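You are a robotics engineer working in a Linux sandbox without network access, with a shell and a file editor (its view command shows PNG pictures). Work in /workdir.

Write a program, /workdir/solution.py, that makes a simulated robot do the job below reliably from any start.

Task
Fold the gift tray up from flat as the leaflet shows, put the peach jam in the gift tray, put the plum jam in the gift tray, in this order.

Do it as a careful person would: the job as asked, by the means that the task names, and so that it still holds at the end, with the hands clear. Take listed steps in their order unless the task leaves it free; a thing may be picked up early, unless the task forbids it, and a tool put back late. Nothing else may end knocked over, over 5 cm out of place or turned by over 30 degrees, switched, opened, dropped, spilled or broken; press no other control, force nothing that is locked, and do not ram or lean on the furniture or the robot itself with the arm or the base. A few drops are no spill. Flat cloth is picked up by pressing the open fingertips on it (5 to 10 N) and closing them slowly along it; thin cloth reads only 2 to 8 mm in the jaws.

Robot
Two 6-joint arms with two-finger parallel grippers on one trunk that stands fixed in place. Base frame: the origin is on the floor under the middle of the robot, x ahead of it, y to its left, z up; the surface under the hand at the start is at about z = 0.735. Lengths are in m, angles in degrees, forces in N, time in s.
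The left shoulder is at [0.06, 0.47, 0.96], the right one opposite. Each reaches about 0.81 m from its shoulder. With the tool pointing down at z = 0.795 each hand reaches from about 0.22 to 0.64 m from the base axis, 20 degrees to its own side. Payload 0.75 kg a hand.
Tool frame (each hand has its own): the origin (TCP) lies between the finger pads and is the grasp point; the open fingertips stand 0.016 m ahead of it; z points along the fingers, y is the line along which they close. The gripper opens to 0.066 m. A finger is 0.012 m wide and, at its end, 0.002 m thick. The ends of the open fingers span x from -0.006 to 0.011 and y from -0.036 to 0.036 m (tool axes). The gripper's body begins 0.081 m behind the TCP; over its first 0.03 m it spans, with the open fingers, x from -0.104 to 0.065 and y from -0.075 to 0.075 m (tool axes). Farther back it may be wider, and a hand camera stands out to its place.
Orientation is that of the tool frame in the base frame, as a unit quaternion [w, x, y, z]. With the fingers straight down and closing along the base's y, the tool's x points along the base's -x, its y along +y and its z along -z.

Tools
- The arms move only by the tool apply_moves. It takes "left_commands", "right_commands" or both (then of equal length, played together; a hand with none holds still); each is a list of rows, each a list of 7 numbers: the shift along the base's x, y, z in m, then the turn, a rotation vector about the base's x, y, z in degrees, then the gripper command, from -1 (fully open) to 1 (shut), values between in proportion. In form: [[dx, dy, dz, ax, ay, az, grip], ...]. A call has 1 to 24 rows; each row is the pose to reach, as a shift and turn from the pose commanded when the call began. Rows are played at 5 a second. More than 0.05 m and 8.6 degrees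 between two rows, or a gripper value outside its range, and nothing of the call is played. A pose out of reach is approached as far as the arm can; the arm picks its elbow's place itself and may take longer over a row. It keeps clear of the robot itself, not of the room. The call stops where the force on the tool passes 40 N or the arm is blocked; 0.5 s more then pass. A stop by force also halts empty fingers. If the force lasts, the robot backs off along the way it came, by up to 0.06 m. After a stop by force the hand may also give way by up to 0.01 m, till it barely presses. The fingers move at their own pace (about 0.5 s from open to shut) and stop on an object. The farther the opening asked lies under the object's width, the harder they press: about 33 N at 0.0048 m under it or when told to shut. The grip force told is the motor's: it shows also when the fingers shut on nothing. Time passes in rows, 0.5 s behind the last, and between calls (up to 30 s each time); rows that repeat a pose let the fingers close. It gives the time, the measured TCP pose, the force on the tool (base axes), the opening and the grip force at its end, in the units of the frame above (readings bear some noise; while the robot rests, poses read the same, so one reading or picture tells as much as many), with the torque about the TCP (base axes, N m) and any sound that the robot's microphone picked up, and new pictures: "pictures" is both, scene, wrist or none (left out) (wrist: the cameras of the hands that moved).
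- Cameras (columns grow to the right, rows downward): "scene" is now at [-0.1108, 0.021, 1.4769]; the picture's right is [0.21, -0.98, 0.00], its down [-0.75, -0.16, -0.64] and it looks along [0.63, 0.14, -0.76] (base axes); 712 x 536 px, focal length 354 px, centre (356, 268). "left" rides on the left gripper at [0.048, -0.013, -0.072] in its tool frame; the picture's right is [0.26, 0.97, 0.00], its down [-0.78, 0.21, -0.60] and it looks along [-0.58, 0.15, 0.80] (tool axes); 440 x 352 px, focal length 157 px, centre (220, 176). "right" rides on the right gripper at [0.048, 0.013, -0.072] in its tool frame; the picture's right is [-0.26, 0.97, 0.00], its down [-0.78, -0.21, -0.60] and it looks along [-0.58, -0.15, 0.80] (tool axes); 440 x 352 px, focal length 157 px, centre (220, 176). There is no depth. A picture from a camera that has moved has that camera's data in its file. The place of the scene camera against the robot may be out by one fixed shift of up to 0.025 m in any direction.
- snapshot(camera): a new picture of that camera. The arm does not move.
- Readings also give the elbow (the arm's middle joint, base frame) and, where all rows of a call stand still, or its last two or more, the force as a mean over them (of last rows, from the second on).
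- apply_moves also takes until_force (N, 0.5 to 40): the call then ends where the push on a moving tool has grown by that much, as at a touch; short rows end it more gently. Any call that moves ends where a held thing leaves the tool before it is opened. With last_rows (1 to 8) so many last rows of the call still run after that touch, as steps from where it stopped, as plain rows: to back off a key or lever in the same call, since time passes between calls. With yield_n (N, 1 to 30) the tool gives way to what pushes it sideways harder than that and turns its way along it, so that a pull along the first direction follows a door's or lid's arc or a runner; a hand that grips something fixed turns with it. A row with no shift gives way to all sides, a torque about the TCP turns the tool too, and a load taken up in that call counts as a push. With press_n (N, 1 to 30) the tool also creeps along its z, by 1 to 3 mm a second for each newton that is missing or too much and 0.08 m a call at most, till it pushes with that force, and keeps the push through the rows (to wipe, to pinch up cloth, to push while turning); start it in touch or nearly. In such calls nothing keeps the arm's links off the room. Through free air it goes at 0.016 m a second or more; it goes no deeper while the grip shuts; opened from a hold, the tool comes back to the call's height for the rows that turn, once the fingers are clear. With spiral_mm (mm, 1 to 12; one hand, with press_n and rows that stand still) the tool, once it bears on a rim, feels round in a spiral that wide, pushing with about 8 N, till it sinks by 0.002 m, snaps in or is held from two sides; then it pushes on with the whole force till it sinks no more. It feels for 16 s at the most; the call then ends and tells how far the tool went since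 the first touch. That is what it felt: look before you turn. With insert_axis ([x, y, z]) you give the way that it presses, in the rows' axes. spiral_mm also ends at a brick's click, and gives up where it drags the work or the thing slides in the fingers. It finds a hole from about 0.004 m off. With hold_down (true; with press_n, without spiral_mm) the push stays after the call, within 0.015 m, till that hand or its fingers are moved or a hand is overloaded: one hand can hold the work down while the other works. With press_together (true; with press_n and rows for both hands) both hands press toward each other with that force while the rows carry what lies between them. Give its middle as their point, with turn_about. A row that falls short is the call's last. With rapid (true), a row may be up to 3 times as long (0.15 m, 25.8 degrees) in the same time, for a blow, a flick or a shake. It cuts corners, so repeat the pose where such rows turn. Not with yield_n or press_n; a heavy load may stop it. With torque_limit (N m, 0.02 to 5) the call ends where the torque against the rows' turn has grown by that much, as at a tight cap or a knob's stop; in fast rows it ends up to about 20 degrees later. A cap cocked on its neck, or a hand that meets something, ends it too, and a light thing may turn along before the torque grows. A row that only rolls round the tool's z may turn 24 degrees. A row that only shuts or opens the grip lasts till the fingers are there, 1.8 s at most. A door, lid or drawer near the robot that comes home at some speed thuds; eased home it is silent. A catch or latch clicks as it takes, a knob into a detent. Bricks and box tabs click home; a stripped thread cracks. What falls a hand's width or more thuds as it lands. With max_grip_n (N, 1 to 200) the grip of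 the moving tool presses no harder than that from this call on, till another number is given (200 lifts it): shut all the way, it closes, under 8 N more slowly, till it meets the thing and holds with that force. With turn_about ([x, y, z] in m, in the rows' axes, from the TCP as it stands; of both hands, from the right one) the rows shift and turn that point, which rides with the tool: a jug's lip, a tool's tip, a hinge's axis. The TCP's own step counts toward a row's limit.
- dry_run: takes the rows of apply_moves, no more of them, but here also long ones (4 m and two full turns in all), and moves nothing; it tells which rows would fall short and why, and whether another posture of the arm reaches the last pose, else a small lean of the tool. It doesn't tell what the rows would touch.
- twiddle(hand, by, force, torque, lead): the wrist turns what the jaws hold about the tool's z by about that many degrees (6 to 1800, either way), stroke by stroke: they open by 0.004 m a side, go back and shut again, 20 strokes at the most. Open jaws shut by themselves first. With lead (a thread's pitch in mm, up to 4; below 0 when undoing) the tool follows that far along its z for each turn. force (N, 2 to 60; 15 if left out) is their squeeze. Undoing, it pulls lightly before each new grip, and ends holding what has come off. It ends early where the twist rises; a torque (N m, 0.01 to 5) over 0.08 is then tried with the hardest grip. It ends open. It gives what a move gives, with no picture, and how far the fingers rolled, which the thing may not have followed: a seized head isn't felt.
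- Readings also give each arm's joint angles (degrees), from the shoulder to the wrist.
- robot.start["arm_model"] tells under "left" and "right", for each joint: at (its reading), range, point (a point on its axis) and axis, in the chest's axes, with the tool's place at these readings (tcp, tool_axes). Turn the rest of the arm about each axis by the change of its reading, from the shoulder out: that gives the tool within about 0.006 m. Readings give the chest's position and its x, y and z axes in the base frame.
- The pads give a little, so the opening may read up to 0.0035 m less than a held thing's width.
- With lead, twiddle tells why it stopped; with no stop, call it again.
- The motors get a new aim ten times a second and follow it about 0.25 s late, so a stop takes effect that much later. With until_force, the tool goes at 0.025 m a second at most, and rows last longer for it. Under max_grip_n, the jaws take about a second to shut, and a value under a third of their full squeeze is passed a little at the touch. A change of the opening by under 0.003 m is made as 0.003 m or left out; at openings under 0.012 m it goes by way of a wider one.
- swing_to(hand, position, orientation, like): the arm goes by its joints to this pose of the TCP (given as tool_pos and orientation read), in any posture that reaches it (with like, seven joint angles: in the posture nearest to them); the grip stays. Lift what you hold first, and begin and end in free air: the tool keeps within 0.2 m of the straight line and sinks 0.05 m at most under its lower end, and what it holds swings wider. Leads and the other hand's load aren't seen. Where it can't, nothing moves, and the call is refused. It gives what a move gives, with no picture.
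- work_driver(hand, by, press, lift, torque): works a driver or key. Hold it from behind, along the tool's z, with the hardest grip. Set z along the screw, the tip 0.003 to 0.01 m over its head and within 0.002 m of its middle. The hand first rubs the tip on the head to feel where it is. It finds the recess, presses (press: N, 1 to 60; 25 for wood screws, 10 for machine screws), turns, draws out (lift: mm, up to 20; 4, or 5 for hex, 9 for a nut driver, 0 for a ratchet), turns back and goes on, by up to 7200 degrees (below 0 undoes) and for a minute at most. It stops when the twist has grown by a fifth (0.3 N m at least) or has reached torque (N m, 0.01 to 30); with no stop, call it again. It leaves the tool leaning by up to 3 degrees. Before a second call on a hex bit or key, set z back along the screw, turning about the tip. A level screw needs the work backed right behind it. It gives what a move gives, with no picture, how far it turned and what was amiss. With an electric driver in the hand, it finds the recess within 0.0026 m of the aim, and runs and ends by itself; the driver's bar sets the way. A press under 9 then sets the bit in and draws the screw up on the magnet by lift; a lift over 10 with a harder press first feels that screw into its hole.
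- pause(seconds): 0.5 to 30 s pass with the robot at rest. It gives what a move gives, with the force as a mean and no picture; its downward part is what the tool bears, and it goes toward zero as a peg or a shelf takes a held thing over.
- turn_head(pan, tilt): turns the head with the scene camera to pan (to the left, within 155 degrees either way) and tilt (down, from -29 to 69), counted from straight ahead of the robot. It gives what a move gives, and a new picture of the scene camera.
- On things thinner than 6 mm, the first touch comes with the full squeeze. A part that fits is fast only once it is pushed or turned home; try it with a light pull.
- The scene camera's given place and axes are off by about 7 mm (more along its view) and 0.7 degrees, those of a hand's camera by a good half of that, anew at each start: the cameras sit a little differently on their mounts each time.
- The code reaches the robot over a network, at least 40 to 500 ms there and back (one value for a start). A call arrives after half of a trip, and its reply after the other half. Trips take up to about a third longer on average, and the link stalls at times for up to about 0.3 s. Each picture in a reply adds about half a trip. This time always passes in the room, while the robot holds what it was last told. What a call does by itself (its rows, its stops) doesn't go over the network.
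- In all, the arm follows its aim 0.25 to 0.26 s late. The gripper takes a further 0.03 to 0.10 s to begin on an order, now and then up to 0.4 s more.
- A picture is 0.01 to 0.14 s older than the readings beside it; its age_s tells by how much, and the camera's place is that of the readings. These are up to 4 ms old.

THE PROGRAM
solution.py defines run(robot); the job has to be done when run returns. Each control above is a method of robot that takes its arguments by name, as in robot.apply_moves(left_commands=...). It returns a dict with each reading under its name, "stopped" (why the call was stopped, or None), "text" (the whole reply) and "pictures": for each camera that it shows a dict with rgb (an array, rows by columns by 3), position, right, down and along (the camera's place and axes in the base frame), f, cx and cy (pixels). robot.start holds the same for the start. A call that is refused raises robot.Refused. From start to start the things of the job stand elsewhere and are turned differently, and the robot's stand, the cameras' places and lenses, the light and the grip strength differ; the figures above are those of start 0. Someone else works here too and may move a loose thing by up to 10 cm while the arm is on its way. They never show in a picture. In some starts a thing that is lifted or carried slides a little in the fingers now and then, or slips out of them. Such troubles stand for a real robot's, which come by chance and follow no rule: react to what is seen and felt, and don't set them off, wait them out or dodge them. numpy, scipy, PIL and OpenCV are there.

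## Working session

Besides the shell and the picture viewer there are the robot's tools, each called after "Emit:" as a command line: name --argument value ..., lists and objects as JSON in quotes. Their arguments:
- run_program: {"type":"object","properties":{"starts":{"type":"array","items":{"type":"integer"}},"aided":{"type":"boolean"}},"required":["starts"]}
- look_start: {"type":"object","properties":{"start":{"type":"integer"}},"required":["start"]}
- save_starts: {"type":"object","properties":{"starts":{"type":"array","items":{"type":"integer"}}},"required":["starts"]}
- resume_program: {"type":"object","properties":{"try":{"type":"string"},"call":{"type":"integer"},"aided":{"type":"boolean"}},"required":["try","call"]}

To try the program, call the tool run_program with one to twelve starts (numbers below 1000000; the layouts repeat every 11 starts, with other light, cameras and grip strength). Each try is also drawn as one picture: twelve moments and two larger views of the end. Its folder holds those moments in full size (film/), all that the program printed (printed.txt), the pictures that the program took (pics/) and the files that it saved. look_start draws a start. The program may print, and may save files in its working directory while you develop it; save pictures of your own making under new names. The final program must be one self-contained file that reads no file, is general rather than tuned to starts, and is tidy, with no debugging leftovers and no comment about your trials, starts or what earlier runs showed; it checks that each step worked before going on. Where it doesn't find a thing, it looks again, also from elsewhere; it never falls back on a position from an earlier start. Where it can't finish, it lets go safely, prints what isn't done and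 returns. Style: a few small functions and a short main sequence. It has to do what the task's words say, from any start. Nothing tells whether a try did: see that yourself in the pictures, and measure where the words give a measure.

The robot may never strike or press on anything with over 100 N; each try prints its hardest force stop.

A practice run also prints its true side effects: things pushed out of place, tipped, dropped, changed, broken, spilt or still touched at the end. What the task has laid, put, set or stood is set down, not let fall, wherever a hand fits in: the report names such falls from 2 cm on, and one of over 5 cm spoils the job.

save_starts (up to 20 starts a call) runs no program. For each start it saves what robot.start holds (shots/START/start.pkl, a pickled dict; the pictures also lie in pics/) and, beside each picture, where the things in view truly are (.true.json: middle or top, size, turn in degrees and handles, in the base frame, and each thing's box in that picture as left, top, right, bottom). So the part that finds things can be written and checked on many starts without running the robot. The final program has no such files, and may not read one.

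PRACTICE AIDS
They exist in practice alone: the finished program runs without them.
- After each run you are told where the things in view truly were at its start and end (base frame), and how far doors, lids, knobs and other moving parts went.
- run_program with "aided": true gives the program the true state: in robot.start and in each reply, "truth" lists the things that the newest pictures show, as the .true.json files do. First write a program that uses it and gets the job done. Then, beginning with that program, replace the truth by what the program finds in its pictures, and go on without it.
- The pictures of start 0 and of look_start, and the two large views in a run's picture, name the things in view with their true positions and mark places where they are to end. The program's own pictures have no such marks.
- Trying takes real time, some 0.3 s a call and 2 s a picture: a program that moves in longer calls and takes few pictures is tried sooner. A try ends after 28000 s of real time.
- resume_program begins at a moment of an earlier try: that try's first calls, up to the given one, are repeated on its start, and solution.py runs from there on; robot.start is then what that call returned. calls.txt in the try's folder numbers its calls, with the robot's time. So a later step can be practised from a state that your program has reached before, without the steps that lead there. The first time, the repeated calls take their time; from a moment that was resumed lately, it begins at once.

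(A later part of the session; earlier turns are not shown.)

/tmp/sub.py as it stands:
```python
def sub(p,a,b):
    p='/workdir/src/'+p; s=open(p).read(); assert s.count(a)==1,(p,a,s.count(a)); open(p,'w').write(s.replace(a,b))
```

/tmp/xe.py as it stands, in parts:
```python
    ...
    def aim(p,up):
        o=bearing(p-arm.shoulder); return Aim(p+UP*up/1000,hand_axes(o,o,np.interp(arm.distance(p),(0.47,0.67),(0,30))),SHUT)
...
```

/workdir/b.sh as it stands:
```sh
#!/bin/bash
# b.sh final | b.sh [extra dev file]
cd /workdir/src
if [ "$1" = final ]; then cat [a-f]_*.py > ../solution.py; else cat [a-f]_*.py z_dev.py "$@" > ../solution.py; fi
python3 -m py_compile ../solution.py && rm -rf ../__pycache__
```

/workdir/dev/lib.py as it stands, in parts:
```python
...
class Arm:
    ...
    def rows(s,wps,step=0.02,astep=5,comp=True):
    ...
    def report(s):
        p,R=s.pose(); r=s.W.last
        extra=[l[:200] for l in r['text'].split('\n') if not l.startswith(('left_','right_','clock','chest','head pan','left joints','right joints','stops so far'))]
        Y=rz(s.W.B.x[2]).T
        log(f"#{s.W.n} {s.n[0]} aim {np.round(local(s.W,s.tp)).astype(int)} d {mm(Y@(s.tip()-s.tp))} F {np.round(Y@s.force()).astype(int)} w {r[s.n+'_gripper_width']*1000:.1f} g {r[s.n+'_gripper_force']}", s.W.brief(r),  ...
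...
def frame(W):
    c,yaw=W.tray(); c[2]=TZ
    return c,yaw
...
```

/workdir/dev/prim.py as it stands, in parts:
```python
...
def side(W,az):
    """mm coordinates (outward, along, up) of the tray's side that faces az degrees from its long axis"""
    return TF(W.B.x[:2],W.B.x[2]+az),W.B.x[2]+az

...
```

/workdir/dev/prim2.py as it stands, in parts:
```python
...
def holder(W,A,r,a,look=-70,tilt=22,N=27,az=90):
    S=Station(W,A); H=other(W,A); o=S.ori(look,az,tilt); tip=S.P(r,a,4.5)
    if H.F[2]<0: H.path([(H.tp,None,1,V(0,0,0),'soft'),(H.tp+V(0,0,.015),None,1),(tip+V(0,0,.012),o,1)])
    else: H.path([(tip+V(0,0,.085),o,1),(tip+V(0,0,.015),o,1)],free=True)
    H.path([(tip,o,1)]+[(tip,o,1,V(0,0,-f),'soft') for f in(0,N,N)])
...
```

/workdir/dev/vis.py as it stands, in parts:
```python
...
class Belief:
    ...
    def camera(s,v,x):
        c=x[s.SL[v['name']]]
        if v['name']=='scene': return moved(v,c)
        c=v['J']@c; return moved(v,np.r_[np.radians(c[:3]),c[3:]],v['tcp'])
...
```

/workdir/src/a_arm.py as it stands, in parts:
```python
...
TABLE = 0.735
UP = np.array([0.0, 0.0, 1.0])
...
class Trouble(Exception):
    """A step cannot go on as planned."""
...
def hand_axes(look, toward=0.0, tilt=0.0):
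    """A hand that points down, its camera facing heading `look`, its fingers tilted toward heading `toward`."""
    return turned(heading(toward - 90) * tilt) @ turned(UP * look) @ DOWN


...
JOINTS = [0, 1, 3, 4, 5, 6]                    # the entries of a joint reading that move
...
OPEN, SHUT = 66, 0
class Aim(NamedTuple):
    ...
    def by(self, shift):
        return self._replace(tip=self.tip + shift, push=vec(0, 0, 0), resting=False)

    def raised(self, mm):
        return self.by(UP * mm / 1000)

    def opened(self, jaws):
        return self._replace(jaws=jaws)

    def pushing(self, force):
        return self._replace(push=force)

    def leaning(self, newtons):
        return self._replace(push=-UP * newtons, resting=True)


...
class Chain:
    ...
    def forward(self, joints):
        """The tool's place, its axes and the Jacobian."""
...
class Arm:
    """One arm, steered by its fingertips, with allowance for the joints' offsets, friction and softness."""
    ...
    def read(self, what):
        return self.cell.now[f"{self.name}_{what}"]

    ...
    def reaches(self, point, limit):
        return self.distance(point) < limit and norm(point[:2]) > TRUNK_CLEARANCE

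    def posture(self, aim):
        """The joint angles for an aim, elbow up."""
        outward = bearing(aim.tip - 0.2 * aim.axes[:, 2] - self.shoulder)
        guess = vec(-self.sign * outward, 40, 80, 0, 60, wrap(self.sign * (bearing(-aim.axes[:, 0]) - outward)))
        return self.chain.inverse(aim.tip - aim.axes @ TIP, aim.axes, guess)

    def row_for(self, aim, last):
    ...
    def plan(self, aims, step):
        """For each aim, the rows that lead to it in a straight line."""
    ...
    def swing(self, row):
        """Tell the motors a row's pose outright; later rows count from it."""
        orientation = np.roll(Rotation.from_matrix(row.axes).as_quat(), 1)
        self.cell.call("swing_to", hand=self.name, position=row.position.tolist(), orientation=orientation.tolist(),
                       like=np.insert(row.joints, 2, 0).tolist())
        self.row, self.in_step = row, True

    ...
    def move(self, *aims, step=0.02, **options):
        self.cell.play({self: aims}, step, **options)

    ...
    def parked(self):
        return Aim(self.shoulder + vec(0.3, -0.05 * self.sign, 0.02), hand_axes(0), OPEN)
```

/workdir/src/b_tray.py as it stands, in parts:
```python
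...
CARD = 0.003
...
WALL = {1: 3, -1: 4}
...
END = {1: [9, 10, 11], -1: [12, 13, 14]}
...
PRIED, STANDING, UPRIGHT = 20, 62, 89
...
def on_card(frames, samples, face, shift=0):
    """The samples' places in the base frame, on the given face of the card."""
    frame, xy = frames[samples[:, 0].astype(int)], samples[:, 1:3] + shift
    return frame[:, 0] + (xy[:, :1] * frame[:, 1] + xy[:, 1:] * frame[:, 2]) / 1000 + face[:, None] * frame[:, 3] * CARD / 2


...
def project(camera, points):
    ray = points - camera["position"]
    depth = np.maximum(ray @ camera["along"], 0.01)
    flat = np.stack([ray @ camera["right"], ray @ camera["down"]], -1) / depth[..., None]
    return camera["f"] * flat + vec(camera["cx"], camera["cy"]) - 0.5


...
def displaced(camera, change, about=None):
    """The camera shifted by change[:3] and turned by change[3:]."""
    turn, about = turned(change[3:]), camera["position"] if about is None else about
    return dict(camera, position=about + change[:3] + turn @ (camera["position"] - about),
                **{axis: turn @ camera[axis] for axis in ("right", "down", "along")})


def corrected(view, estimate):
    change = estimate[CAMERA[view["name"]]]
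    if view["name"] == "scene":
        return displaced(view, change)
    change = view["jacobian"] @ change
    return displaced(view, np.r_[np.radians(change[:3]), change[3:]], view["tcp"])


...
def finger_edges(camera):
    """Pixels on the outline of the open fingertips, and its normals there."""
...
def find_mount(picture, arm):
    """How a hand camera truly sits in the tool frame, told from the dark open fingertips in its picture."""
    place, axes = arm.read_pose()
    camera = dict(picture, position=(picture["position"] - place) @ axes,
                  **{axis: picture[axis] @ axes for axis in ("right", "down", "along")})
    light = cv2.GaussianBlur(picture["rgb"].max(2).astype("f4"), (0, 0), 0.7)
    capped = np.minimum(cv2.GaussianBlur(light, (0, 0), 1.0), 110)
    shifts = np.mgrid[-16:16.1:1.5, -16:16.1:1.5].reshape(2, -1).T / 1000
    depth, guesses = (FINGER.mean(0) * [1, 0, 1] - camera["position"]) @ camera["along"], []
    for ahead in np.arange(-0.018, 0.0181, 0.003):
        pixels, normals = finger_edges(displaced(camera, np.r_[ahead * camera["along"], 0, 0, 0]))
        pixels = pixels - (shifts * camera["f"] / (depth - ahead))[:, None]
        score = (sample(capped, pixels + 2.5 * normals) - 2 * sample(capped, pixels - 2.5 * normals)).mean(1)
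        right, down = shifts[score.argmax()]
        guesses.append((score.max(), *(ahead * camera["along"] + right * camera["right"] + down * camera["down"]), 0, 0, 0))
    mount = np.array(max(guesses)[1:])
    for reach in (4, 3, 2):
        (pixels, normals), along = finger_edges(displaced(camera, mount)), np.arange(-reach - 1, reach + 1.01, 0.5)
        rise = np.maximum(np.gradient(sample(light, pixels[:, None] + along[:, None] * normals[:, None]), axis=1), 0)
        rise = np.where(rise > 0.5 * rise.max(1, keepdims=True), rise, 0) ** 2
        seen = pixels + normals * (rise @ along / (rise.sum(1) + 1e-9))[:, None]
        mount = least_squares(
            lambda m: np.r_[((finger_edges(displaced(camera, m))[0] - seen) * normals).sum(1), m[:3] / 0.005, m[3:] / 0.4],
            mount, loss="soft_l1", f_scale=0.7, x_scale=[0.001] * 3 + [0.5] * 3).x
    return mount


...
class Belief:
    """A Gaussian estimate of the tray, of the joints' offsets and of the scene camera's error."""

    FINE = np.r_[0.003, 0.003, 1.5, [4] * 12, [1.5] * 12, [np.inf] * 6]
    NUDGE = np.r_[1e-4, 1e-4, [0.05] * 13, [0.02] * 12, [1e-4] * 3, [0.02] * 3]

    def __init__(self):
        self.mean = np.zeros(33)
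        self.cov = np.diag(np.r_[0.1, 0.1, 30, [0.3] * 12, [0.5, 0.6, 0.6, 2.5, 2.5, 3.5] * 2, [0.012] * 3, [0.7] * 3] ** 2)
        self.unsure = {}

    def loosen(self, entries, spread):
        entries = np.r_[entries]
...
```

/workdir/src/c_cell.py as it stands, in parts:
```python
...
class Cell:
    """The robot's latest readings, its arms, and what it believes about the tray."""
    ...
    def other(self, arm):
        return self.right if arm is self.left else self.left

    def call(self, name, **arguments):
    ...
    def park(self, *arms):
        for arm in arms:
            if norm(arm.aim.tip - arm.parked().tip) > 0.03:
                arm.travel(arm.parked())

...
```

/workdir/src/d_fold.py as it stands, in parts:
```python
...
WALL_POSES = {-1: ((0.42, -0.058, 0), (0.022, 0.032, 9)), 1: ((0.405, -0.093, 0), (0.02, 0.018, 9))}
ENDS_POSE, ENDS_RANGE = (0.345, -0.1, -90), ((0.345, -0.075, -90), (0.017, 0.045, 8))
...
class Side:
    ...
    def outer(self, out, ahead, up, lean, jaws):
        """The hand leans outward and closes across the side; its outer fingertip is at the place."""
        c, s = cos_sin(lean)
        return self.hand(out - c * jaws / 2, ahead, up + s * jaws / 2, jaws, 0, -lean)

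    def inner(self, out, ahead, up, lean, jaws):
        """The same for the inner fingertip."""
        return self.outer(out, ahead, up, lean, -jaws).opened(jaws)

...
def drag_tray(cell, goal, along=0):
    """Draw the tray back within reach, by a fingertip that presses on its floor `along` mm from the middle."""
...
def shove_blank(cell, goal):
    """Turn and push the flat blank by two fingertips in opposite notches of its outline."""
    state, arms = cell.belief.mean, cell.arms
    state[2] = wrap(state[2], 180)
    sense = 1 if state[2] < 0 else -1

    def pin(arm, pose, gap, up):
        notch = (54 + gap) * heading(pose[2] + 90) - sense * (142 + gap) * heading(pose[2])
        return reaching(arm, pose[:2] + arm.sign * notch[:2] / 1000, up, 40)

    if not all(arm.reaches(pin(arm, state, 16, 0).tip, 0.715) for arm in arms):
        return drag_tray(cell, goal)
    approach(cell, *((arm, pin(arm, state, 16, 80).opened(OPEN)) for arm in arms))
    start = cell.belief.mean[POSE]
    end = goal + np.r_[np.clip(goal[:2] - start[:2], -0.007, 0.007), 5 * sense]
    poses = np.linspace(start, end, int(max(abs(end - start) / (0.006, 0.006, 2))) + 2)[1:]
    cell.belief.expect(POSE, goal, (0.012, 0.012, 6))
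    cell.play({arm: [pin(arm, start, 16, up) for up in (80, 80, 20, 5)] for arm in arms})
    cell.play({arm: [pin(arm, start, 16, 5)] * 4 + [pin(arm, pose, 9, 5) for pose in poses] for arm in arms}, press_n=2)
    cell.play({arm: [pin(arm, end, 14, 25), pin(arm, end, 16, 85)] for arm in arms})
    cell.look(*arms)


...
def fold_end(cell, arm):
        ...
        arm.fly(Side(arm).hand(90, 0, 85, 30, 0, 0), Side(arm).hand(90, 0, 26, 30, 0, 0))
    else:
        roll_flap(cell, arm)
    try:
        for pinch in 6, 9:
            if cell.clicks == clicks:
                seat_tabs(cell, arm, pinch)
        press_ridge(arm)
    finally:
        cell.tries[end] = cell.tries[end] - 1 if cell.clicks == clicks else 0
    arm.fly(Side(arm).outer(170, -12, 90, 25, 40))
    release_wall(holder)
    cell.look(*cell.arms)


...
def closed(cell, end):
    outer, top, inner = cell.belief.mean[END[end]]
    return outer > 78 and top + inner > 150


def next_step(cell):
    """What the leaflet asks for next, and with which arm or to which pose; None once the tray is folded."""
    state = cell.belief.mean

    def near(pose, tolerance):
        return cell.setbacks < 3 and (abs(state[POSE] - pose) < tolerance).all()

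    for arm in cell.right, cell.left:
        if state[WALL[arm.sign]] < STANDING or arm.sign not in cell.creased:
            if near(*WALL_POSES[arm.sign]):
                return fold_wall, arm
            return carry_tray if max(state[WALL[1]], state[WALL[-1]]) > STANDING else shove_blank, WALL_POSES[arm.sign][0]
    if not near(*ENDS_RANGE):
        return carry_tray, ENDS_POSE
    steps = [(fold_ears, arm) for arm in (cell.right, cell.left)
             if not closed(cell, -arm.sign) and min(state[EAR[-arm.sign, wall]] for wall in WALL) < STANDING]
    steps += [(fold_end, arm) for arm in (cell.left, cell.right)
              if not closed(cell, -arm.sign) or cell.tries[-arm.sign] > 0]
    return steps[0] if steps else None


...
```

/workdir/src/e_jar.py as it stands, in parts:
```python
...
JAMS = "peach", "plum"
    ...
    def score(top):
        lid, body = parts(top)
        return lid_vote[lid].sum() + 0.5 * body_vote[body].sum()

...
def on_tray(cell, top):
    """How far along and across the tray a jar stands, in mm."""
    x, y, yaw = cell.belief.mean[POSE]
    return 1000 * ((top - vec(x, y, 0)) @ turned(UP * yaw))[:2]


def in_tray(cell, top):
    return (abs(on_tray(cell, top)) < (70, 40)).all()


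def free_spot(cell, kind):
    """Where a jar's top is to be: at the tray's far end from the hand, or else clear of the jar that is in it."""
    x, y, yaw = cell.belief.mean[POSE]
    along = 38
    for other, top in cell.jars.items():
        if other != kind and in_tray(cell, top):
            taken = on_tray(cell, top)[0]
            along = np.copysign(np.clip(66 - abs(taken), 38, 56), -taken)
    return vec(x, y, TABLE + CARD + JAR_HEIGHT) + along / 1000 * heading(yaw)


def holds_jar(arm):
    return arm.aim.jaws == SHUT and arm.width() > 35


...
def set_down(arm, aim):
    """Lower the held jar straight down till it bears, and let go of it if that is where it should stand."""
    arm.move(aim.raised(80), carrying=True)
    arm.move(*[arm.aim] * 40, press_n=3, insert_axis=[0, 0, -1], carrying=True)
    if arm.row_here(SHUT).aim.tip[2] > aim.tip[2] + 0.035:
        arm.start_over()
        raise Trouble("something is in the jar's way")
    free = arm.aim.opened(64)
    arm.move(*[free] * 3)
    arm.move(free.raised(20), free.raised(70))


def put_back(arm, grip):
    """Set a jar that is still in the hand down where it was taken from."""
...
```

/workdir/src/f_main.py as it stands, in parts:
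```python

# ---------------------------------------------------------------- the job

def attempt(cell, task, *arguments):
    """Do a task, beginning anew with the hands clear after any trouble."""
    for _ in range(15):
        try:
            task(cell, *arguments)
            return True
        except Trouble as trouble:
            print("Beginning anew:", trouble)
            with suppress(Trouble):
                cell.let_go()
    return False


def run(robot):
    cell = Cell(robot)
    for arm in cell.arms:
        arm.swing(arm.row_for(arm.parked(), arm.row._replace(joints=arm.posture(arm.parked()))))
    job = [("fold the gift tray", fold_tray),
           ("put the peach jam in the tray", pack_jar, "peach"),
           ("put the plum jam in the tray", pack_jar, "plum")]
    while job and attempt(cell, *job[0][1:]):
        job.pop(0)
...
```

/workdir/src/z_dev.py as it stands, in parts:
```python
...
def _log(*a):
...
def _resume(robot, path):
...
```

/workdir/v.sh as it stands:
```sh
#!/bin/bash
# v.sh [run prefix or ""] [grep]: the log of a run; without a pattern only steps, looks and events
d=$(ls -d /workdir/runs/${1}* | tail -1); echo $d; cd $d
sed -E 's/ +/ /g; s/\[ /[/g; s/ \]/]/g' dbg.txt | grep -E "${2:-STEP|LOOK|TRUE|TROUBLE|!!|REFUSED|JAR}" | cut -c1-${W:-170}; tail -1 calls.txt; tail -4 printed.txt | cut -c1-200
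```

Emit:
resume_program --try "095_start1203" --call 196 --aided true

```text
start 1203: the program ran to its end; ended at 575 s after 65 calls; force stops 0; side effects: none; picture: runs/103_start1203/film.png
truly, at the start (base frame, m): gift tray middle [0.496, -0.041, 0.736], turned -59.0 degrees; peach jam middle [0.385, 0.29, 0.782], turned -121.0 degrees; gift tray inside top [0.5, -0.039, 0.738], turned -59.0 degrees; plum jam middle [0.47, 0.22, 0.782], turned -141.0 degrees; small jam board middle [0.428, 0.255, 0.741], turned -129.0 degrees; gift tray left inner wall middle [0.404, 0.113, 0.736], turned to -0.0 degrees (shut 90.0, open 0.0); gift tray front wall middle [0.425, -0.084, 0.736], turned to -0.0 degrees (shut 90.0, open 0.0); gift tray left front ear middle [0.367, 0.015, 0.736], turned to -0.0 degrees (shut 90.0, open 0.0); gift tray left wall top middle [0.419, 0.087, 0.736], turned to -0.0 degrees (shut 90.0, open 0.0); gift tray left back ear middle [0.508, 0.099, 0.736], turned to 0.0 degrees (shut 90.0, open 0.0); gift tray left outer wall middle [0.435, 0.062, 0.736], turned to 0.0 degrees (shut 90.0, open 0.0); gift tray right front ear middle [0.485, -0.181, 0.736], turned to -0.0 degrees (shut 90.0, open 0.0); gift tray right outer wall middle [0.558, -0.144, 0.736], turned to 0.0 degrees (shut 90.0, open 0.0); gift tray right wall top middle [0.573, -0.17, 0.736], turned to -0.0 degrees (shut 90.0, open 0.0); gift tray back wall middle [0.568, 0.002, 0.736], turned to -0.0 degrees (shut 90.0, open 0.0); gift tray right inner wall middle [0.589, -0.195, 0.736], turned to -0.0 degrees (shut 90.0, open 0.0)
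truly, at the end (base frame, m): gift tray middle [0.335, -0.049, 0.736], turned -89.0 degrees; peach jam middle [0.385, 0.29, 0.782], turned -121.0 degrees; gift tray inside top [0.339, -0.049, 0.738], turned -89.0 degrees; plum jam middle [0.47, 0.22, 0.782], turned -141.0 degrees; small jam board middle [0.428, 0.255, 0.741], turned -129.0 degrees; gift tray right wall top middle [0.337, -0.139, 0.79], turned to 89.0 degrees (shut 90.0, open 0.0); gift tray right outer wall middle [0.337, -0.143, 0.763], turned to 89.5 degrees (shut 90.0, open 0.0); gift tray right inner wall middle [0.337, -0.135, 0.764], turned to 90.2 degrees (shut 90.0, open 0.0); gift tray right front ear middle [0.305, -0.139, 0.762], turned to 89.5 degrees (shut 90.0, open 0.0); gift tray left wall top middle [0.334, 0.041, 0.79], turned to 89.2 degrees (shut 90.0, open 0.0); gift tray back wall middle [0.392, -0.048, 0.763], turned to 89.4 degrees (shut 90.0, open 0.0); gift tray left outer wall middle [0.334, 0.045, 0.763], turned to 89.5 degrees (shut 90.0, open 0.0); gift tray front wall middle [0.279, -0.05, 0.763], turned to 90.3 degrees (shut 90.0, open 0.0); gift tray left inner wall middle [0.334, 0.037, 0.764], turned to 90.0 degrees (shut 90.0, open 0.0); gift tray left front ear middle [0.303, 0.041, 0.762], turned to 89.5 degrees (shut 90.0, open 0.0)
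truly, parts that move: gift tray left inner wall turns from 90 (shut) to 0 (open) degrees: -0 at the start, -0 to 90 on the way, 90 at the end; gift tray front wall turns from 90 (shut) to 0 (open) degrees: -0 at the start, -0 to 90.5 on the way, 90.3 at the end; gift tray left front ear turns from 90 (shut) to 0 (open) degrees: -0 at the start, -0 to 89.5 on the way, 89.5 at the end; gift tray left wall top turns from 90 (shut) to 0 (open) degrees: -0 at the start, -0 to 89.2 on the way, 89.2 at the end; gift tray left back ear turns from 90 (shut) to 0 (open) degrees: 0 at the start, 0 to 89.5 on the way, 89.5 at the end; gift tray left outer wall turns from 90 (shut) to 0 (open) degrees: 0 at the start, 0 to 89.5 on the way, 89.5 at the end; gift tray right front ear turns from 90 (shut) to 0 (open) degrees: -0 at the start, -0 to 90.1 on the way, 89.5 at the end; gift tray right outer wall turns from 90 (shut) to 0 (open) degrees: 0 at the start, 0 to 90.5 on the way, 89.5 at the end
surprise: the tray has changed
True
```

```bash
cd /workdir; for d in runs/10[23]_*; do echo $d; grep -E "STEP|TROUBLE" $d/dbg.txt | cut -c1-50 | tr '\n' ';'; echo; done
```

```text
runs/102_start4
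STEP #10 shove_blank;TROUBLE #15 shove_blank the tray is not as expecte;STEP #17 fold_tray;STEP #20 shove_blank;STEP #32 shove_blank;TROUBLE #44 shove_blank a pose is out of reach;TROUBLE #44 fold_tray a pose is out of reach;STEP #46 fold_tray;STEP #53 shove_blank;
runs/102_start5
STEP #10 shove_blank;TROUBLE #15 shove_blank the tray is not as expecte;STEP #17 fold_tray;STEP #20 shove_blank;STEP #32 shove_blank;TROUBLE #35 shove_blank a pose is out of reach;TROUBLE #35 fold_tray a pose is out of reach;STEP #37 fold_tray;STEP #44 shove_blank;
runs/102_start7
STEP #10 shove_blank;TROUBLE #15 shove_blank the tray is not as expecte;STEP #17 fold_tray;STEP #20 shove_blank;STEP #20 drag_tray;STEP #28 shove_blank;
runs/103_start1203
STEP #204 fold_end right;TROUBLE #209 fold_end the tray has changed;STEP #211 fold_tray;STEP #214 carry_tray;STEP #214 drag_tray;STEP #222 fold_end right;
```

```bash
cd /workdir; for r in 102_start4 102_start5; do grep -B8 -m1 -E "TROUBLE #[0-9]+ (shove_blank|carry_tray).*reach" runs/$r/dbg.txt | sed -E 's/ +/ /g' | cut -c1-170; done
```

```text
 TRUE (521 -76 -13) 
 #42 l shove_blank [-32 81 5] d [1 2 0] F4 w0.0 | (521 -76 -13) 
 #42 r shove_blank [ 246 -124 5] d [-1 0 -2] F16 w0.0 | (521 -76 -13) 
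 #43 l shove_blank [-163 57 5] d [ 16 -11 -2] F17 w0.0 | (443 -51 4) 
 #43 r shove_blank [149 -43 5] d [20 8 1] F9 w0.0 | (443 -51 4) 
 #44 !! left hand out of reach, approached as far as the arm can: row 1 (row 1: the arm would meet the robot's body; short by 0.007 m and 0.0 degrees)
 #44 l shove_blank [-151 47 4] d [0 0 0] F8 w0.0 | (440 -51 4) 
 #44 r shove_blank [166 -35 6] d [0 0 0] F17 w0.0 | (440 -51 4) 
TROUBLE #44 shove_blank a pose is out of reach
 #29 l shove_blank [156 63 85] d [ 15 -16 -17] F6 w0.0 | (470 -89 -14) 
 #29 r shove_blank [-170 -49 85] d [ 1 2 -5] F6 w0.0 | (470 -89 -14) 
 LOOK #32 slr agr 0.98 0.95 (471 -90 -14) i+:2 [3.8 1.4 2. ] [-2. -0.6 0.9]
 TRUE (470 -89 -14) 
STEP #32 shove_blank
 #33 l approach [ 83 123 125] d [ 19 -11 -16] F5 w0.0 | (470 -89 -14) 
 #35 !! left hand out of reach, approached as far as the arm can: row 12 (row 12: the arm would meet the other arm; short by 0.009 m and 0.0 degrees)
 #35 l approach [-127 84 115] d [0 0 0] F29 w65.9 | (470 -89 -14) 
TROUBLE #35 shove_blank a pose is out of reach
```

```bash
cd /workdir; cat > /tmp/ed.py <<'EOF'
exec(open('/tmp/sub.py').read())
sub('d_fold.py','''    if not all(arm.reaches(pin(arm, state, 16, 0).tip, 0.715) for arm in arms):
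        return drag_tray(cell, goal)
''','''    if norm(state[:2] - goal[:2]) > 0.12 or not all(arm.reaches(pin(arm, state, 16, 0).tip, 0.715) for arm in arms):
        return drag_tray(cell, goal)
    cell.park(*arms)
''')
EOF
python3 /tmp/ed.py; cat > /tmp/mk2.py <<'EOF'
import sys
open('/tmp/xf.py','w').write('''
def run(robot):
    cell=_resume(robot,'/workdir/runs/095_start1203/state235.pkl')
    real=Arm.commands; plan=%s; n=[0]
    def commands(arm,rows):
        c=real(arm,rows)
        if holds_jar(arm) and plan and not n[0]:
            for k,row in enumerate(rows):
                if row.aim.tip[2]>TABLE+0.11 and row.aim.tip[1]<plan[0]:
                    for r in c[k:k+3]: r[6]=-1
                    _log('=== dropped at',row.aim.tip); plan.pop(0); break
        return c
    Arm.commands=commands
    for kind in JAMS: print(attempt(cell,pack_jar,kind))
    cell.park(*cell.arms)
'''%sys.argv[1])
EOF
python3 /tmp/mk2.py "[0.27,0.15]"; ./b.sh /tmp/xf.py
```

```text
(no output)
```

Emit:
resume_program --try "095_start1203" --call 235 --aided true

```text
start 1203: the program ran to its end; ended at 657 s after 78 calls; force stops 0; side effects: none; picture: runs/104_start1203/film.png
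truly, at the start (base frame, m): gift tray middle [0.496, -0.041, 0.736], turned -59.0 degrees; peach jam middle [0.385, 0.29, 0.782], turned -121.0 degrees; gift tray inside top [0.5, -0.039, 0.738], turned -59.0 degrees; plum jam middle [0.47, 0.22, 0.782], turned -141.0 degrees; small jam board middle [0.428, 0.255, 0.741], turned -129.0 degrees; gift tray left inner wall middle [0.404, 0.113, 0.736], turned to -0.0 degrees (shut 90.0, open 0.0); gift tray front wall middle [0.425, -0.084, 0.736], turned to -0.0 degrees (shut 90.0, open 0.0); gift tray left front ear middle [0.367, 0.015, 0.736], turned to -0.0 degrees (shut 90.0, open 0.0); gift tray left wall top middle [0.419, 0.087, 0.736], turned to -0.0 degrees (shut 90.0, open 0.0); gift tray left back ear middle [0.508, 0.099, 0.736], turned to 0.0 degrees (shut 90.0, open 0.0); gift tray left outer wall middle [0.435, 0.062, 0.736], turned to 0.0 degrees (shut 90.0, open 0.0); gift tray right front ear middle [0.485, -0.181, 0.736], turned to -0.0 degrees (shut 90.0, open 0.0); gift tray right outer wall middle [0.558, -0.144, 0.736], turned to 0.0 degrees (shut 90.0, open 0.0); gift tray right wall top middle [0.573, -0.17, 0.736], turned to -0.0 degrees (shut 90.0, open 0.0); gift tray back wall middle [0.568, 0.002, 0.736], turned to -0.0 degrees (shut 90.0, open 0.0); gift tray right inner wall middle [0.589, -0.195, 0.736], turned to -0.0 degrees (shut 90.0, open 0.0)
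truly, at the end (base frame, m): gift tray middle [0.339, -0.043, 0.736], turned -88.0 degrees; peach jam middle [0.34, -0.08, 0.773], turned -151.0 degrees; gift tray inside top [0.343, -0.043, 0.738], turned -88.0 degrees; plum jam middle [0.333, 0.001, 0.773], turned -165.0 degrees; small jam board middle [0.428, 0.255, 0.741], turned -129.0 degrees; gift tray right wall top middle [0.343, -0.133, 0.79], turned to 84.0 degrees (shut 90.0, open 0.0); gift tray right outer wall middle [0.343, -0.136, 0.763], turned to 89.5 degrees (shut 90.0, open 0.0); gift tray right inner wall middle [0.342, -0.129, 0.764], turned to 95.2 degrees (shut 90.0, open 0.0); gift tray right front ear middle [0.31, -0.134, 0.762], turned to 89.5 degrees (shut 90.0, open 0.0); gift tray left wall top middle [0.335, 0.047, 0.789], turned to 89.0 degrees (shut 90.0, open 0.0); gift tray left outer wall middle [0.335, 0.05, 0.763], turned to 89.4 degrees (shut 90.0, open 0.0)
truly, parts that move: gift tray left inner wall turns from 90 (shut) to 0 (open) degrees: -0 at the start, -0 to 90.2 on the way, 90.2 at the end; gift tray front wall turns from 90 (shut) to 0 (open) degrees: -0 at the start, -0 to 90.3 on the way, 89.3 at the end; gift tray left front ear turns from 90 (shut) to 0 (open) degrees: -0 at the start, -0 to 89.5 on the way, 89.5 at the end; gift tray left wall top turns from 90 (shut) to 0 (open) degrees: -0 at the start, -0 to 89.2 on the way, 89 at the end; gift tray left back ear turns from 90 (shut) to 0 (open) degrees: 0 at the start, 0 to 89.5 on the way, 89.5 at the end; gift tray left outer wall turns from 90 (shut) to 0 (open) degrees: 0 at the start, 0 to 89.5 on the way, 89.4 at the end; gift tray right front ear turns from 90 (shut) to 0 (open) degrees: -0 at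 the start, -0 to 90.1 on the way, 89.5 at the end; gift tray right outer wall turns from 90 (shut) to 0 (open) degrees: 0 at the start, 0 to 90.5 on the way, 89.5 at the end
Beginning anew: the peach jam is not in the tray
Beginning anew: the peach jam is not in the tray
True
True
```

```bash
cd /workdir; W=130 ./v.sh 104 "STEP|TROUBLE|!!|JAR|===" | head -40
```

```text
/workdir/runs/104_start1203
STEP #235 pack_jar peach
 JAR #238 peach scene [396 293 812] true [0.385, 0.29, 0.782] tilt 0
 JAR #238 plum scene [479 224 812] true [0.47, 0.22, 0.782] tilt 0
 JAR #241 peach left [395 286 812] true [0.385, 0.29, 0.782] tilt 0
=== dropped at [0.396 0.259 0.87]
 JAR #255 peach scene [398 287 812] true [0.386, 0.287, 0.782] tilt 0
 JAR #255 plum scene [478 222 812] true [0.47, 0.22, 0.782] tilt 0
TROUBLE #256 pack_jar the peach jam is not in the tray
STEP #256 pack_jar peach
 JAR #257 peach scene [394 290 812] true [0.386, 0.287, 0.782] tilt 0
 JAR #257 plum scene [478 221 812] true [0.47, 0.22, 0.782] tilt 0
 JAR #260 peach left [395 284 812] true [0.386, 0.287, 0.782] tilt 0
=== dropped at [0.379 0.135 0.87]
 #263 !! heard: thud
 JAR #274 peach scene [373 167 812] true [0.37, 0.169, 0.77] tilt 0
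 JAR #274 plum scene [479 225 812] true [0.47, 0.22, 0.782] tilt 0
TROUBLE #275 pack_jar the peach jam is not in the tray
STEP #275 pack_jar peach
 JAR #276 peach scene [373 165 812] true [0.37, 0.169, 0.77] tilt 0
 JAR #276 plum scene [479 223 812] true [0.47, 0.22, 0.782] tilt 0
 JAR #279 peach left [376 166 806] true [0.37, 0.169, 0.77] tilt 0
 JAR #293 peach scene [346 -84 812] true [0.34, -0.08, 0.773] tilt 0
 JAR #293 plum scene [479 223 812] true [0.47, 0.22, 0.782] tilt 0
STEP #294 pack_jar plum
 JAR #295 peach scene [346 -84 812] true [0.34, -0.08, 0.773] tilt 0
 JAR #295 plum scene [479 223 812] true [0.47, 0.22, 0.782] tilt 0
 JAR #298 plum left [480 217 812] true [0.47, 0.22, 0.782] tilt 0
 JAR #312 peach scene [346 -82 812] true [0.34, -0.08, 0.773] tilt 0
 JAR #312 plum scene [339 -1 812] true [0.333, 0.001, 0.773] tilt 0
313 657.2 s snapshot
Beginning anew: the peach jam is not in the tray
Beginning anew: the peach jam is not in the tray
True
True
```

```bash
cd /workdir; W=100 ./v.sh 104 "set_down|pack_jar|pick_jar|LOOK|TRUE" | sed -n '4,200p' | sed -E 's/ w\+.*//' | awk 'NR>8' | grep -v "^STEP" | cut -c1-90 | tail -44
```

```text
 #262 l pick_jar [-324 68 45] d [1 -1 0] F4 w49.7 | (340 -43 -88)
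 #263 l pack_jar [42 2 122] d [-3 -1 -6] F11 w0.0 | (340 -43 -88)
 LOOK #265 sl agr 0.98 0.97 (345 -45 -88)
 TRUE (340 -43 -88)
 #266 l set_down [42 2 122] d [-2 -1 -3] F7 w0.0 | (340 -43 -88)
 #268 l set_down [42 2 122] d [0 1 -98] F4 w0.0 | (340 -43 -88)
 #269 l set_down [42 2 122] d [1 1 -98] F4 w64.4 | (340 -43 -88)
 #270 l set_down [42 2 192] d [-5 -3 -117] F9 w64.4 | (339 -43 -88)
 LOOK #275 s agr 0.98 0.99 (345 -45 -87)
 TRUE (339 -43 -88)
TROUBLE #275 pack_jar the peach jam is not in the tray
 LOOK #277 s agr 0.98 0.99 (345 -45 -87)
 TRUE (339 -43 -88)
 #278 l pick_jar [-221 27 110] d [2 2 2] F5 w64.4 | (339 -43 -88)
 #280 l pick_jar [-207 43 39] d [1 0 1] F5 w64.4 | (339 -43 -88)
 #281 l pick_jar [-207 43 39] d [0 0 1] F9 w49.7 | (339 -43 -88)
 #282 l pack_jar [42 2 122] d [-6 -2 -12] F17 w49.7 | (339 -43 -88)
 LOOK #284 sl agr 0.97 0.97 (345 -45 -88)
 TRUE (339 -43 -88)
 #285 l set_down [42 2 122] d [-2 -1 -8] F1 w49.7 | (339 -43 -88)
 #287 l set_down [42 2 122] d [1 1 -80] F4 w49.7 | (339 -43 -88)
 #288 l set_down [42 2 122] d [0 1 -80] F2 w63.7 | (339 -43 -88)
 #289 l set_down [42 2 192] d [-5 -2 -78] F6 w63.7 | (339 -43 -88)
 LOOK #294 s agr 0.97 0.99 (345 -45 -87)
 TRUE (339 -43 -88)
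 LOOK #296 s agr 0.97 0.99 (345 -45 -87)
 TRUE (339 -43 -88)
 #297 l pick_jar [-271 133 110] d [0 0 0] F5 w63.7 | (339 -43 -88)
 #299 l pick_jar [-254 150 45] d [2 3 3] F5 w63.7 | (339 -43 -88)
 #300 l pick_jar [-254 150 45] d [2 2 3] F7 w49.3 | (339 -43 -88)
 #301 l pack_jar [-34 2 122] d [-1 -1 -4] F4 w48.3 | (339 -43 -88)
 LOOK #303 sl agr 0.95 0.96 (345 -45 -87)
 TRUE (339 -43 -88)
 #304 l set_down [-34 2 122] d [-2 -1 -5] F12 w48.3 | (339 -43 -88)
 #306 l set_down [-34 2 122] d [2 2 -83] F6 w48.3 | (339 -43 -88)
 #307 l set_down [-34 2 122] d [2 1 -84] F3 w64.4 | (339 -43 -88)
 #308 l set_down [-34 2 192] d [-5 -2 -82] F6 w64.4 | (339 -43 -88)
 LOOK #313 s agr 0.95 0.99 (345 -45 -87)
 TRUE (339 -43 -88)
313 657.2 s snapshot
Beginning anew: the peach jam is not in the tray
Beginning anew: the peach jam is not in the tray
True
True
```

```bash
cd /workdir; cat > /tmp/ed.py <<'EOF'
exec(open('/tmp/sub.py').read())
sub('e_jar.py','''    arm.move(aim.raised(80), carrying=True)
''','''    arm.move(aim.raised(80), carrying=True)
    if not holds_jar(arm):
        raise Trouble("the jar has slipped out")
''')
EOF
python3 /tmp/ed.py; ./b.sh; for d in runs/09[025]_*; do grep -E "l set_down .* w(4|5)[0-9]" $d/dbg.txt | sed -E 's/.* d \[ *(-?[0-9]+) +(-?[0-9]+) +(-?[0-9]+)\].*w([0-9.]+).*/\3/; ' | awk '$1<-30' | tr '\n' ' '; echo -n "| "; done; awk 'length>130' src/[a-f]_*.py | wc -l;  awk 'length>120' src/[a-f]_*.py | wc -l
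```

```text
| | | | | | -77 -80 | -87 -98 | -80 -81 | -85 -83 | -85 -83 | -79 -83 | -87 -86 | -83 -83 | -88 -85 | -85 -81 | -86 -84 | -84 -85 | -88 -86 | -86 -84 | 1
16
```

```bash
cd /workdir; awk 'length>120 {print FILENAME": "$0}' src/[a-f]_*.py | sed 's#src/##'
```

```text
a_arm.py:         self.zero, self.limits, self.axes, points = (np.array(model[k])[JOINTS] for k in ("at", "range", "axis", "point"))
a_arm.py:         between = [aim._replace(tip=start.tip + t * (end.tip - start.tip), axes=self.chain.forward(first + t * (last - first))[1])
b_tray.py:                 samples += [(panel, *(p + s * tangent), *tangent, *normal, slot) for s in np.arange(2.5, norm(q - p) - 2, 4)]
b_tray.py:     return frame[:, 0] + (xy[:, :1] * frame[:, 1] + xy[:, 1:] * frame[:, 2]) / 1000 + face[:, None] * frame[:, 3] * CARD / 2
b_tray.py:         guesses.append((score.max(), *(ahead * camera["along"] + right * camera["right"] + down * camera["down"]), 0, 0, 0))
b_tray.py:             lambda m: np.r_[((finger_edges(displaced(camera, m))[0] - seen) * normals).sum(1), m[:3] / 0.005, m[3:] / 0.4],
b_tray.py:     edge = card[:, at - 3] & card[:, at - 5] & ~card[:, at + 3] & (other[:, at + 3] | other[:, at + 5] | (samples[:, 7:] > 0))
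b_tray.py:         self.cov = np.diag(np.r_[0.1, 0.1, 30, [0.3] * 12, [0.5, 0.6, 0.6, 2.5, 2.5, 3.5] * 2, [0.012] * 3, [0.7] * 3] ** 2)
b_tray.py:                 return np.concatenate([((project(corrected(view, x), on_card(frames, samples, face)) - seen) * normals).sum(1)
c_cell.py:             reply = self.call("apply_moves", **{f"{arm.name}_commands": arm.commands(rows[arm][:24]) for arm in rows}, **options)
c_cell.py:                 arm.move(free, free, free.by(-0.04 * free.axes[:, 2]), free.by(0.04 * (UP - free.axes[:, 2])), max_grip_n=200)
d_fold.py:     arm.move(*(arm.aim.by(side.out * out + UP * up).opened(OPEN) for out, up in ((0.004, 0), (0.02, 0), (0.04, 0.01))), max_grip_n=200)
d_fold.py:     arm.move(*(side.outer(out, 25, up, lean, 60) for out, up, lean in ((88, 18, 35), (80, 30, 30), (66, 40, 25))), step=0.005)
d_fold.py:     holder.move(press.leaning(0), *[press.raised(6)] * 2, *[press.raised(6).opened(30)] * 3, press.raised(85).opened(30))
d_fold.py:     arm.move(*(side.inner(out, 0, up, lean, jaws).pushing(-force * UP) for out, up, lean, jaws, force in over), step=0.012)
d_fold.py:             return carry_tray if max(state[WALL[1]], state[WALL[-1]]) > STANDING else shove_blank, WALL_POSES[arm.sign][0]
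```

```bash
cd /workdir; cat > /tmp/ed.py <<'EOF'
exec(open('/tmp/sub.py').read())
sub('a_arm.py','''        self.zero, self.limits, self.axes, points = (np.array(model[k])[JOINTS] for k in ("at", "range", "axis", "point"))
        self.points, self.tcp = points + chest, np.add(model["tcp"], chest)
''','''        self.zero, self.limits, self.axes = (np.array(model[key])[JOINTS] for key in ("at", "range", "axis"))
        self.points, self.tcp = np.add(model["point"], chest)[JOINTS], np.add(model["tcp"], chest)
''')
sub('a_arm.py','''        between = [aim._replace(tip=start.tip + t * (end.tip - start.tip), axes=self.chain.forward(first + t * (last - first))[1])
''','''        between = [aim._replace(tip=start.tip + t * (end.tip - start.tip),
                                axes=self.chain.forward(first + t * (last - first))[1])
''')
sub('b_tray.py','''                samples += [(panel, *(p + s * tangent), *tangent, *normal, slot) for s in np.arange(2.5, norm(q - p) - 2, 4)]
''','''                samples += [(panel, *(p + s * tangent), *tangent, *normal, slot)
                            for s in np.arange(2.5, norm(q - p) - 2, 4)]
''')
sub('b_tray.py','''    return frame[:, 0] + (xy[:, :1] * frame[:, 1] + xy[:, 1:] * frame[:, 2]) / 1000 + face[:, None] * frame[:, 3] * CARD / 2
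''','''    origin, away, along, normal = np.swapaxes(frame, 0, 1)
    return origin + (xy[:, :1] * away + xy[:, 1:] * along) / 1000 + face[:, None] * normal * CARD / 2
''')
sub('b_tray.py','''        guesses.append((score.max(), *(ahead * camera["along"] + right * camera["right"] + down * camera["down"]), 0, 0, 0))
''','''        shift = ahead * camera["along"] + right * camera["right"] + down * camera["down"]
        guesses.append((score.max(), *shift, 0, 0, 0))
''')
sub('b_tray.py','''        mount = least_squares(
            lambda m: np.r_[((finger_edges(displaced(camera, m))[0] - seen) * normals).sum(1), m[:3] / 0.005, m[3:] / 0.4],
            mount, loss="soft_l1", f_scale=0.7, x_scale=[0.001] * 3 + [0.5] * 3).x
''','''        mount = least_squares(misses, mount, args=(seen, normals), loss="soft_l1", f_scale=0.7,
                              x_scale=[0.001] * 3 + [0.5] * 3).x
''')
sub('b_tray.py','''    mount = np.array(max(guesses)[1:])
''','''
    def misses(change, seen, normals):
        off_edge = ((finger_edges(displaced(camera, change))[0] - seen) * normals).sum(1)
        return np.r_[off_edge, change[:3] / 0.005, change[3:] / 0.4]

    mount = np.array(max(guesses)[1:])
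''')
sub('b_tray.py','''    edge = card[:, at - 3] & card[:, at - 5] & ~card[:, at + 3] & (other[:, at + 3] | other[:, at + 5] | (samples[:, 7:] > 0))
''','''    edge = card[:, at - 3] & card[:, at - 5] & ~card[:, at + 3]
    edge &= other[:, at + 3] | other[:, at + 5] | (samples[:, 7:] > 0)
''')
sub('b_tray.py','''        self.cov = np.diag(np.r_[0.1, 0.1, 30, [0.3] * 12, [0.5, 0.6, 0.6, 2.5, 2.5, 3.5] * 2, [0.012] * 3, [0.7] * 3] ** 2)
''','''        self.cov = np.diag(self.SPREAD ** 2)
''')
sub('b_tray.py','''    FINE = np.r_[0.003, 0.003, 1.5, [4] * 12, [1.5] * 12, [np.inf] * 6]
    NUDGE =''','''    # For each entry: how unsure it is at first, how near the edge fit needs it, and the step for its derivative.
    SPREAD = np.r_[0.1, 0.1, 30, [0.3] * 12, [0.5, 0.6, 0.6, 2.5, 2.5, 3.5] * 2, [0.012] * 3, [0.7] * 3]
    FINE = np.r_[0.003, 0.003, 1.5, [4] * 12, [1.5] * 12, [np.inf] * 6]
    NUDGE =''')
sub('b_tray.py','''                return np.concatenate([((project(corrected(view, x), on_card(frames, samples, face)) - seen) * normals).sum(1)
                                       for view, (samples, face, seen, normals) in zip(views, pairs)])
''','''                return np.concatenate([
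                    ((project(corrected(view, x), on_card(frames, samples, face)) - seen) * normals).sum(1)
                    for view, (samples, face, seen, normals) in zip(views, pairs)])
''')
sub('c_cell.py','''            reply = self.call("apply_moves", **{f"{arm.name}_commands": arm.commands(rows[arm][:24]) for arm in rows}, **options)
''','''            commands = {f"{arm.name}_commands": arm.commands(rows[arm][:24]) for arm in rows}
            reply = self.call("apply_moves", **commands, **options)
''')
sub('c_cell.py','''                arm.move(free, free, free.by(-0.04 * free.axes[:, 2]), free.by(0.04 * (UP - free.axes[:, 2])), max_grip_n=200)
''','''                back = free.by(-0.04 * free.axes[:, 2])
                arm.move(free, free, back, back.raised(40), max_grip_n=200)
''')
sub('d_fold.py','''    arm.move(*(arm.aim.by(side.out * out + UP * up).opened(OPEN) for out, up in ((0.004, 0), (0.02, 0), (0.04, 0.01))), max_grip_n=200)
''','''    free = arm.aim.opened(OPEN)
    arm.move(free.by(0.004 * side.out), free.by(0.02 * side.out), free.by(0.04 * side.out).raised(10), max_grip_n=200)
''')
sub('d_fold.py','''    arm.move(*(side.outer(out, 25, up, lean, 60) for out, up, lean in ((88, 18, 35), (80, 30, 30), (66, 40, 25))), step=0.005)
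''','''    sweep = (88, 18, 35), (80, 30, 30), (66, 40, 25)
    arm.move(*(side.outer(out, 25, up, lean, 60) for out, up, lean in sweep), step=0.005)
''')
sub('d_fold.py','''    holder.move(press.leaning(0), *[press.raised(6)] * 2, *[press.raised(6).opened(30)] * 3, press.raised(85).opened(30))
''','''    free = press.raised(6)
    holder.move(press.leaning(0), free, free, *[free.opened(30)] * 3, free.raised(79).opened(30))
''')
sub('d_fold.py','''    arm.move(*(side.inner(out, 0, up, lean, jaws).pushing(-force * UP) for out, up, lean, jaws, force in over), step=0.012)
''','''    aims = (side.inner(out, 0, up, lean, jaws).pushing(-force * UP) for out, up, lean, jaws, force in over)
    arm.move(*aims, step=0.012)
''')
sub('d_fold.py','''            if near(*WALL_POSES[arm.sign]):
                return fold_wall, arm
            return carry_tray if max(state[WALL[1]], state[WALL[-1]]) > STANDING else shove_blank, WALL_POSES[arm.sign][0]
    if not near(*ENDS_RANGE):
        return carry_tray, ENDS_POSE
''','''            pose, tolerance = WALL_POSES[arm.sign]
            if near(pose, tolerance):
                return fold_wall, arm
            return carry_tray if max(state[WALL[1]], state[WALL[-1]]) > STANDING else shove_blank, pose
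''')
sub('d_fold.py','''    return steps[0] if steps else None
''','''    if not steps:
        return None
    return steps[0] if near(*ENDS_RANGE) else (carry_tray, ENDS_POSE)
''')
sub('e_jar.py','''def free_spot(cell, kind):''','''def packed(cell, kind):
    return kind in cell.jars and in_tray(cell, cell.jars[kind])


def free_spot(cell, kind):''')
sub('e_jar.py','''    for other, top in cell.jars.items():
        if other != kind and in_tray(cell, top):
            taken = on_tray(cell, top)[0]
''','''    for other in JAMS:
        if other != kind and packed(cell, other):
            taken = on_tray(cell, cell.jars[other])[0]
''')
sub('e_jar.py','''    finally:
        put_back(arm, grip)
''','''    finally:
        cell.jars.pop(kind, None)
        put_back(arm, grip)
''')
s=open('/workdir/src/f_main.py').read()
s=s[:s.index('def run')]+'''def report(cell, folded):
    """Tell what the last pictures show to be left of the job."""
    undone = [] if folded and all(closed(cell, end) for end in END) else ["fold the gift tray"]
    undone += [f"put the {kind} jam in the tray" for kind in JAMS if not packed(cell, kind)]
    print("Not done: " + "; ".join(undone) if undone else "All done.")


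def run(robot):
    cell = Cell(robot)
    with suppress(Trouble):
        for arm in cell.arms:
            arm.swing_home()
    folded = attempt(cell, fold_tray)
    if folded and attempt(cell, pack_jar, "peach"):
        attempt(cell, pack_jar, "plum")
    with suppress(Trouble):
        cell.park(*cell.arms)
    report(cell, folded)
'''
open('/workdir/src/f_main.py','w').write(s)
sub('a_arm.py','''hand_axes(0), OPEN)
''','''hand_axes(0), OPEN)

    def swing_home(self):
        self.swing(self.row_for(self.parked(), self.row._replace(joints=self.posture(self.parked()))))
''')
EOF
python3 /tmp/ed.py; ./b.sh; awk 'length>120 {print FILENAME": "$0}' src/[a-f]_*.py; python3 -m pyflakes solution.py 2>&1 | head; grep -n "def pack_jar" -A24 src/e_jar.py
```

```text
python3.13: No module named pyflakes
163:def pack_jar(cell, kind):
164-    arm = cell.left
165-    top = find_jar(cell, kind)
166-    if in_tray(cell, top):
167-        return
168-    if not arm.reaches(free_spot(cell, kind), 0.67):
169-        drag_tray(cell, PACKING_PLACE, on_tray(cell, free_spot(cell, kind))[0])
170-        top = find_jar(cell, kind)
171-    tilt, grip = pick_jar(cell, kind, top), arm.aim
172-    try:
173-        arm.travel(jar_aim(arm, free_spot(cell, kind), tilt, 80, SHUT), height=0.135, carrying=True)
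174-        cell.jars[kind] = arm.aim.tip + GRIP_DEPTH * UP
175-        cell.look(arm)
176-        set_down(arm, jar_aim(arm, free_spot(cell, kind), tilt, 0, SHUT))
177-    finally:
178-        cell.jars.pop(kind, None)
179-        put_back(arm, grip)
180-    if not in_tray(cell, find_jar(cell, kind)):
181-        raise Trouble(f"the {kind} jam is not in the tray")
```

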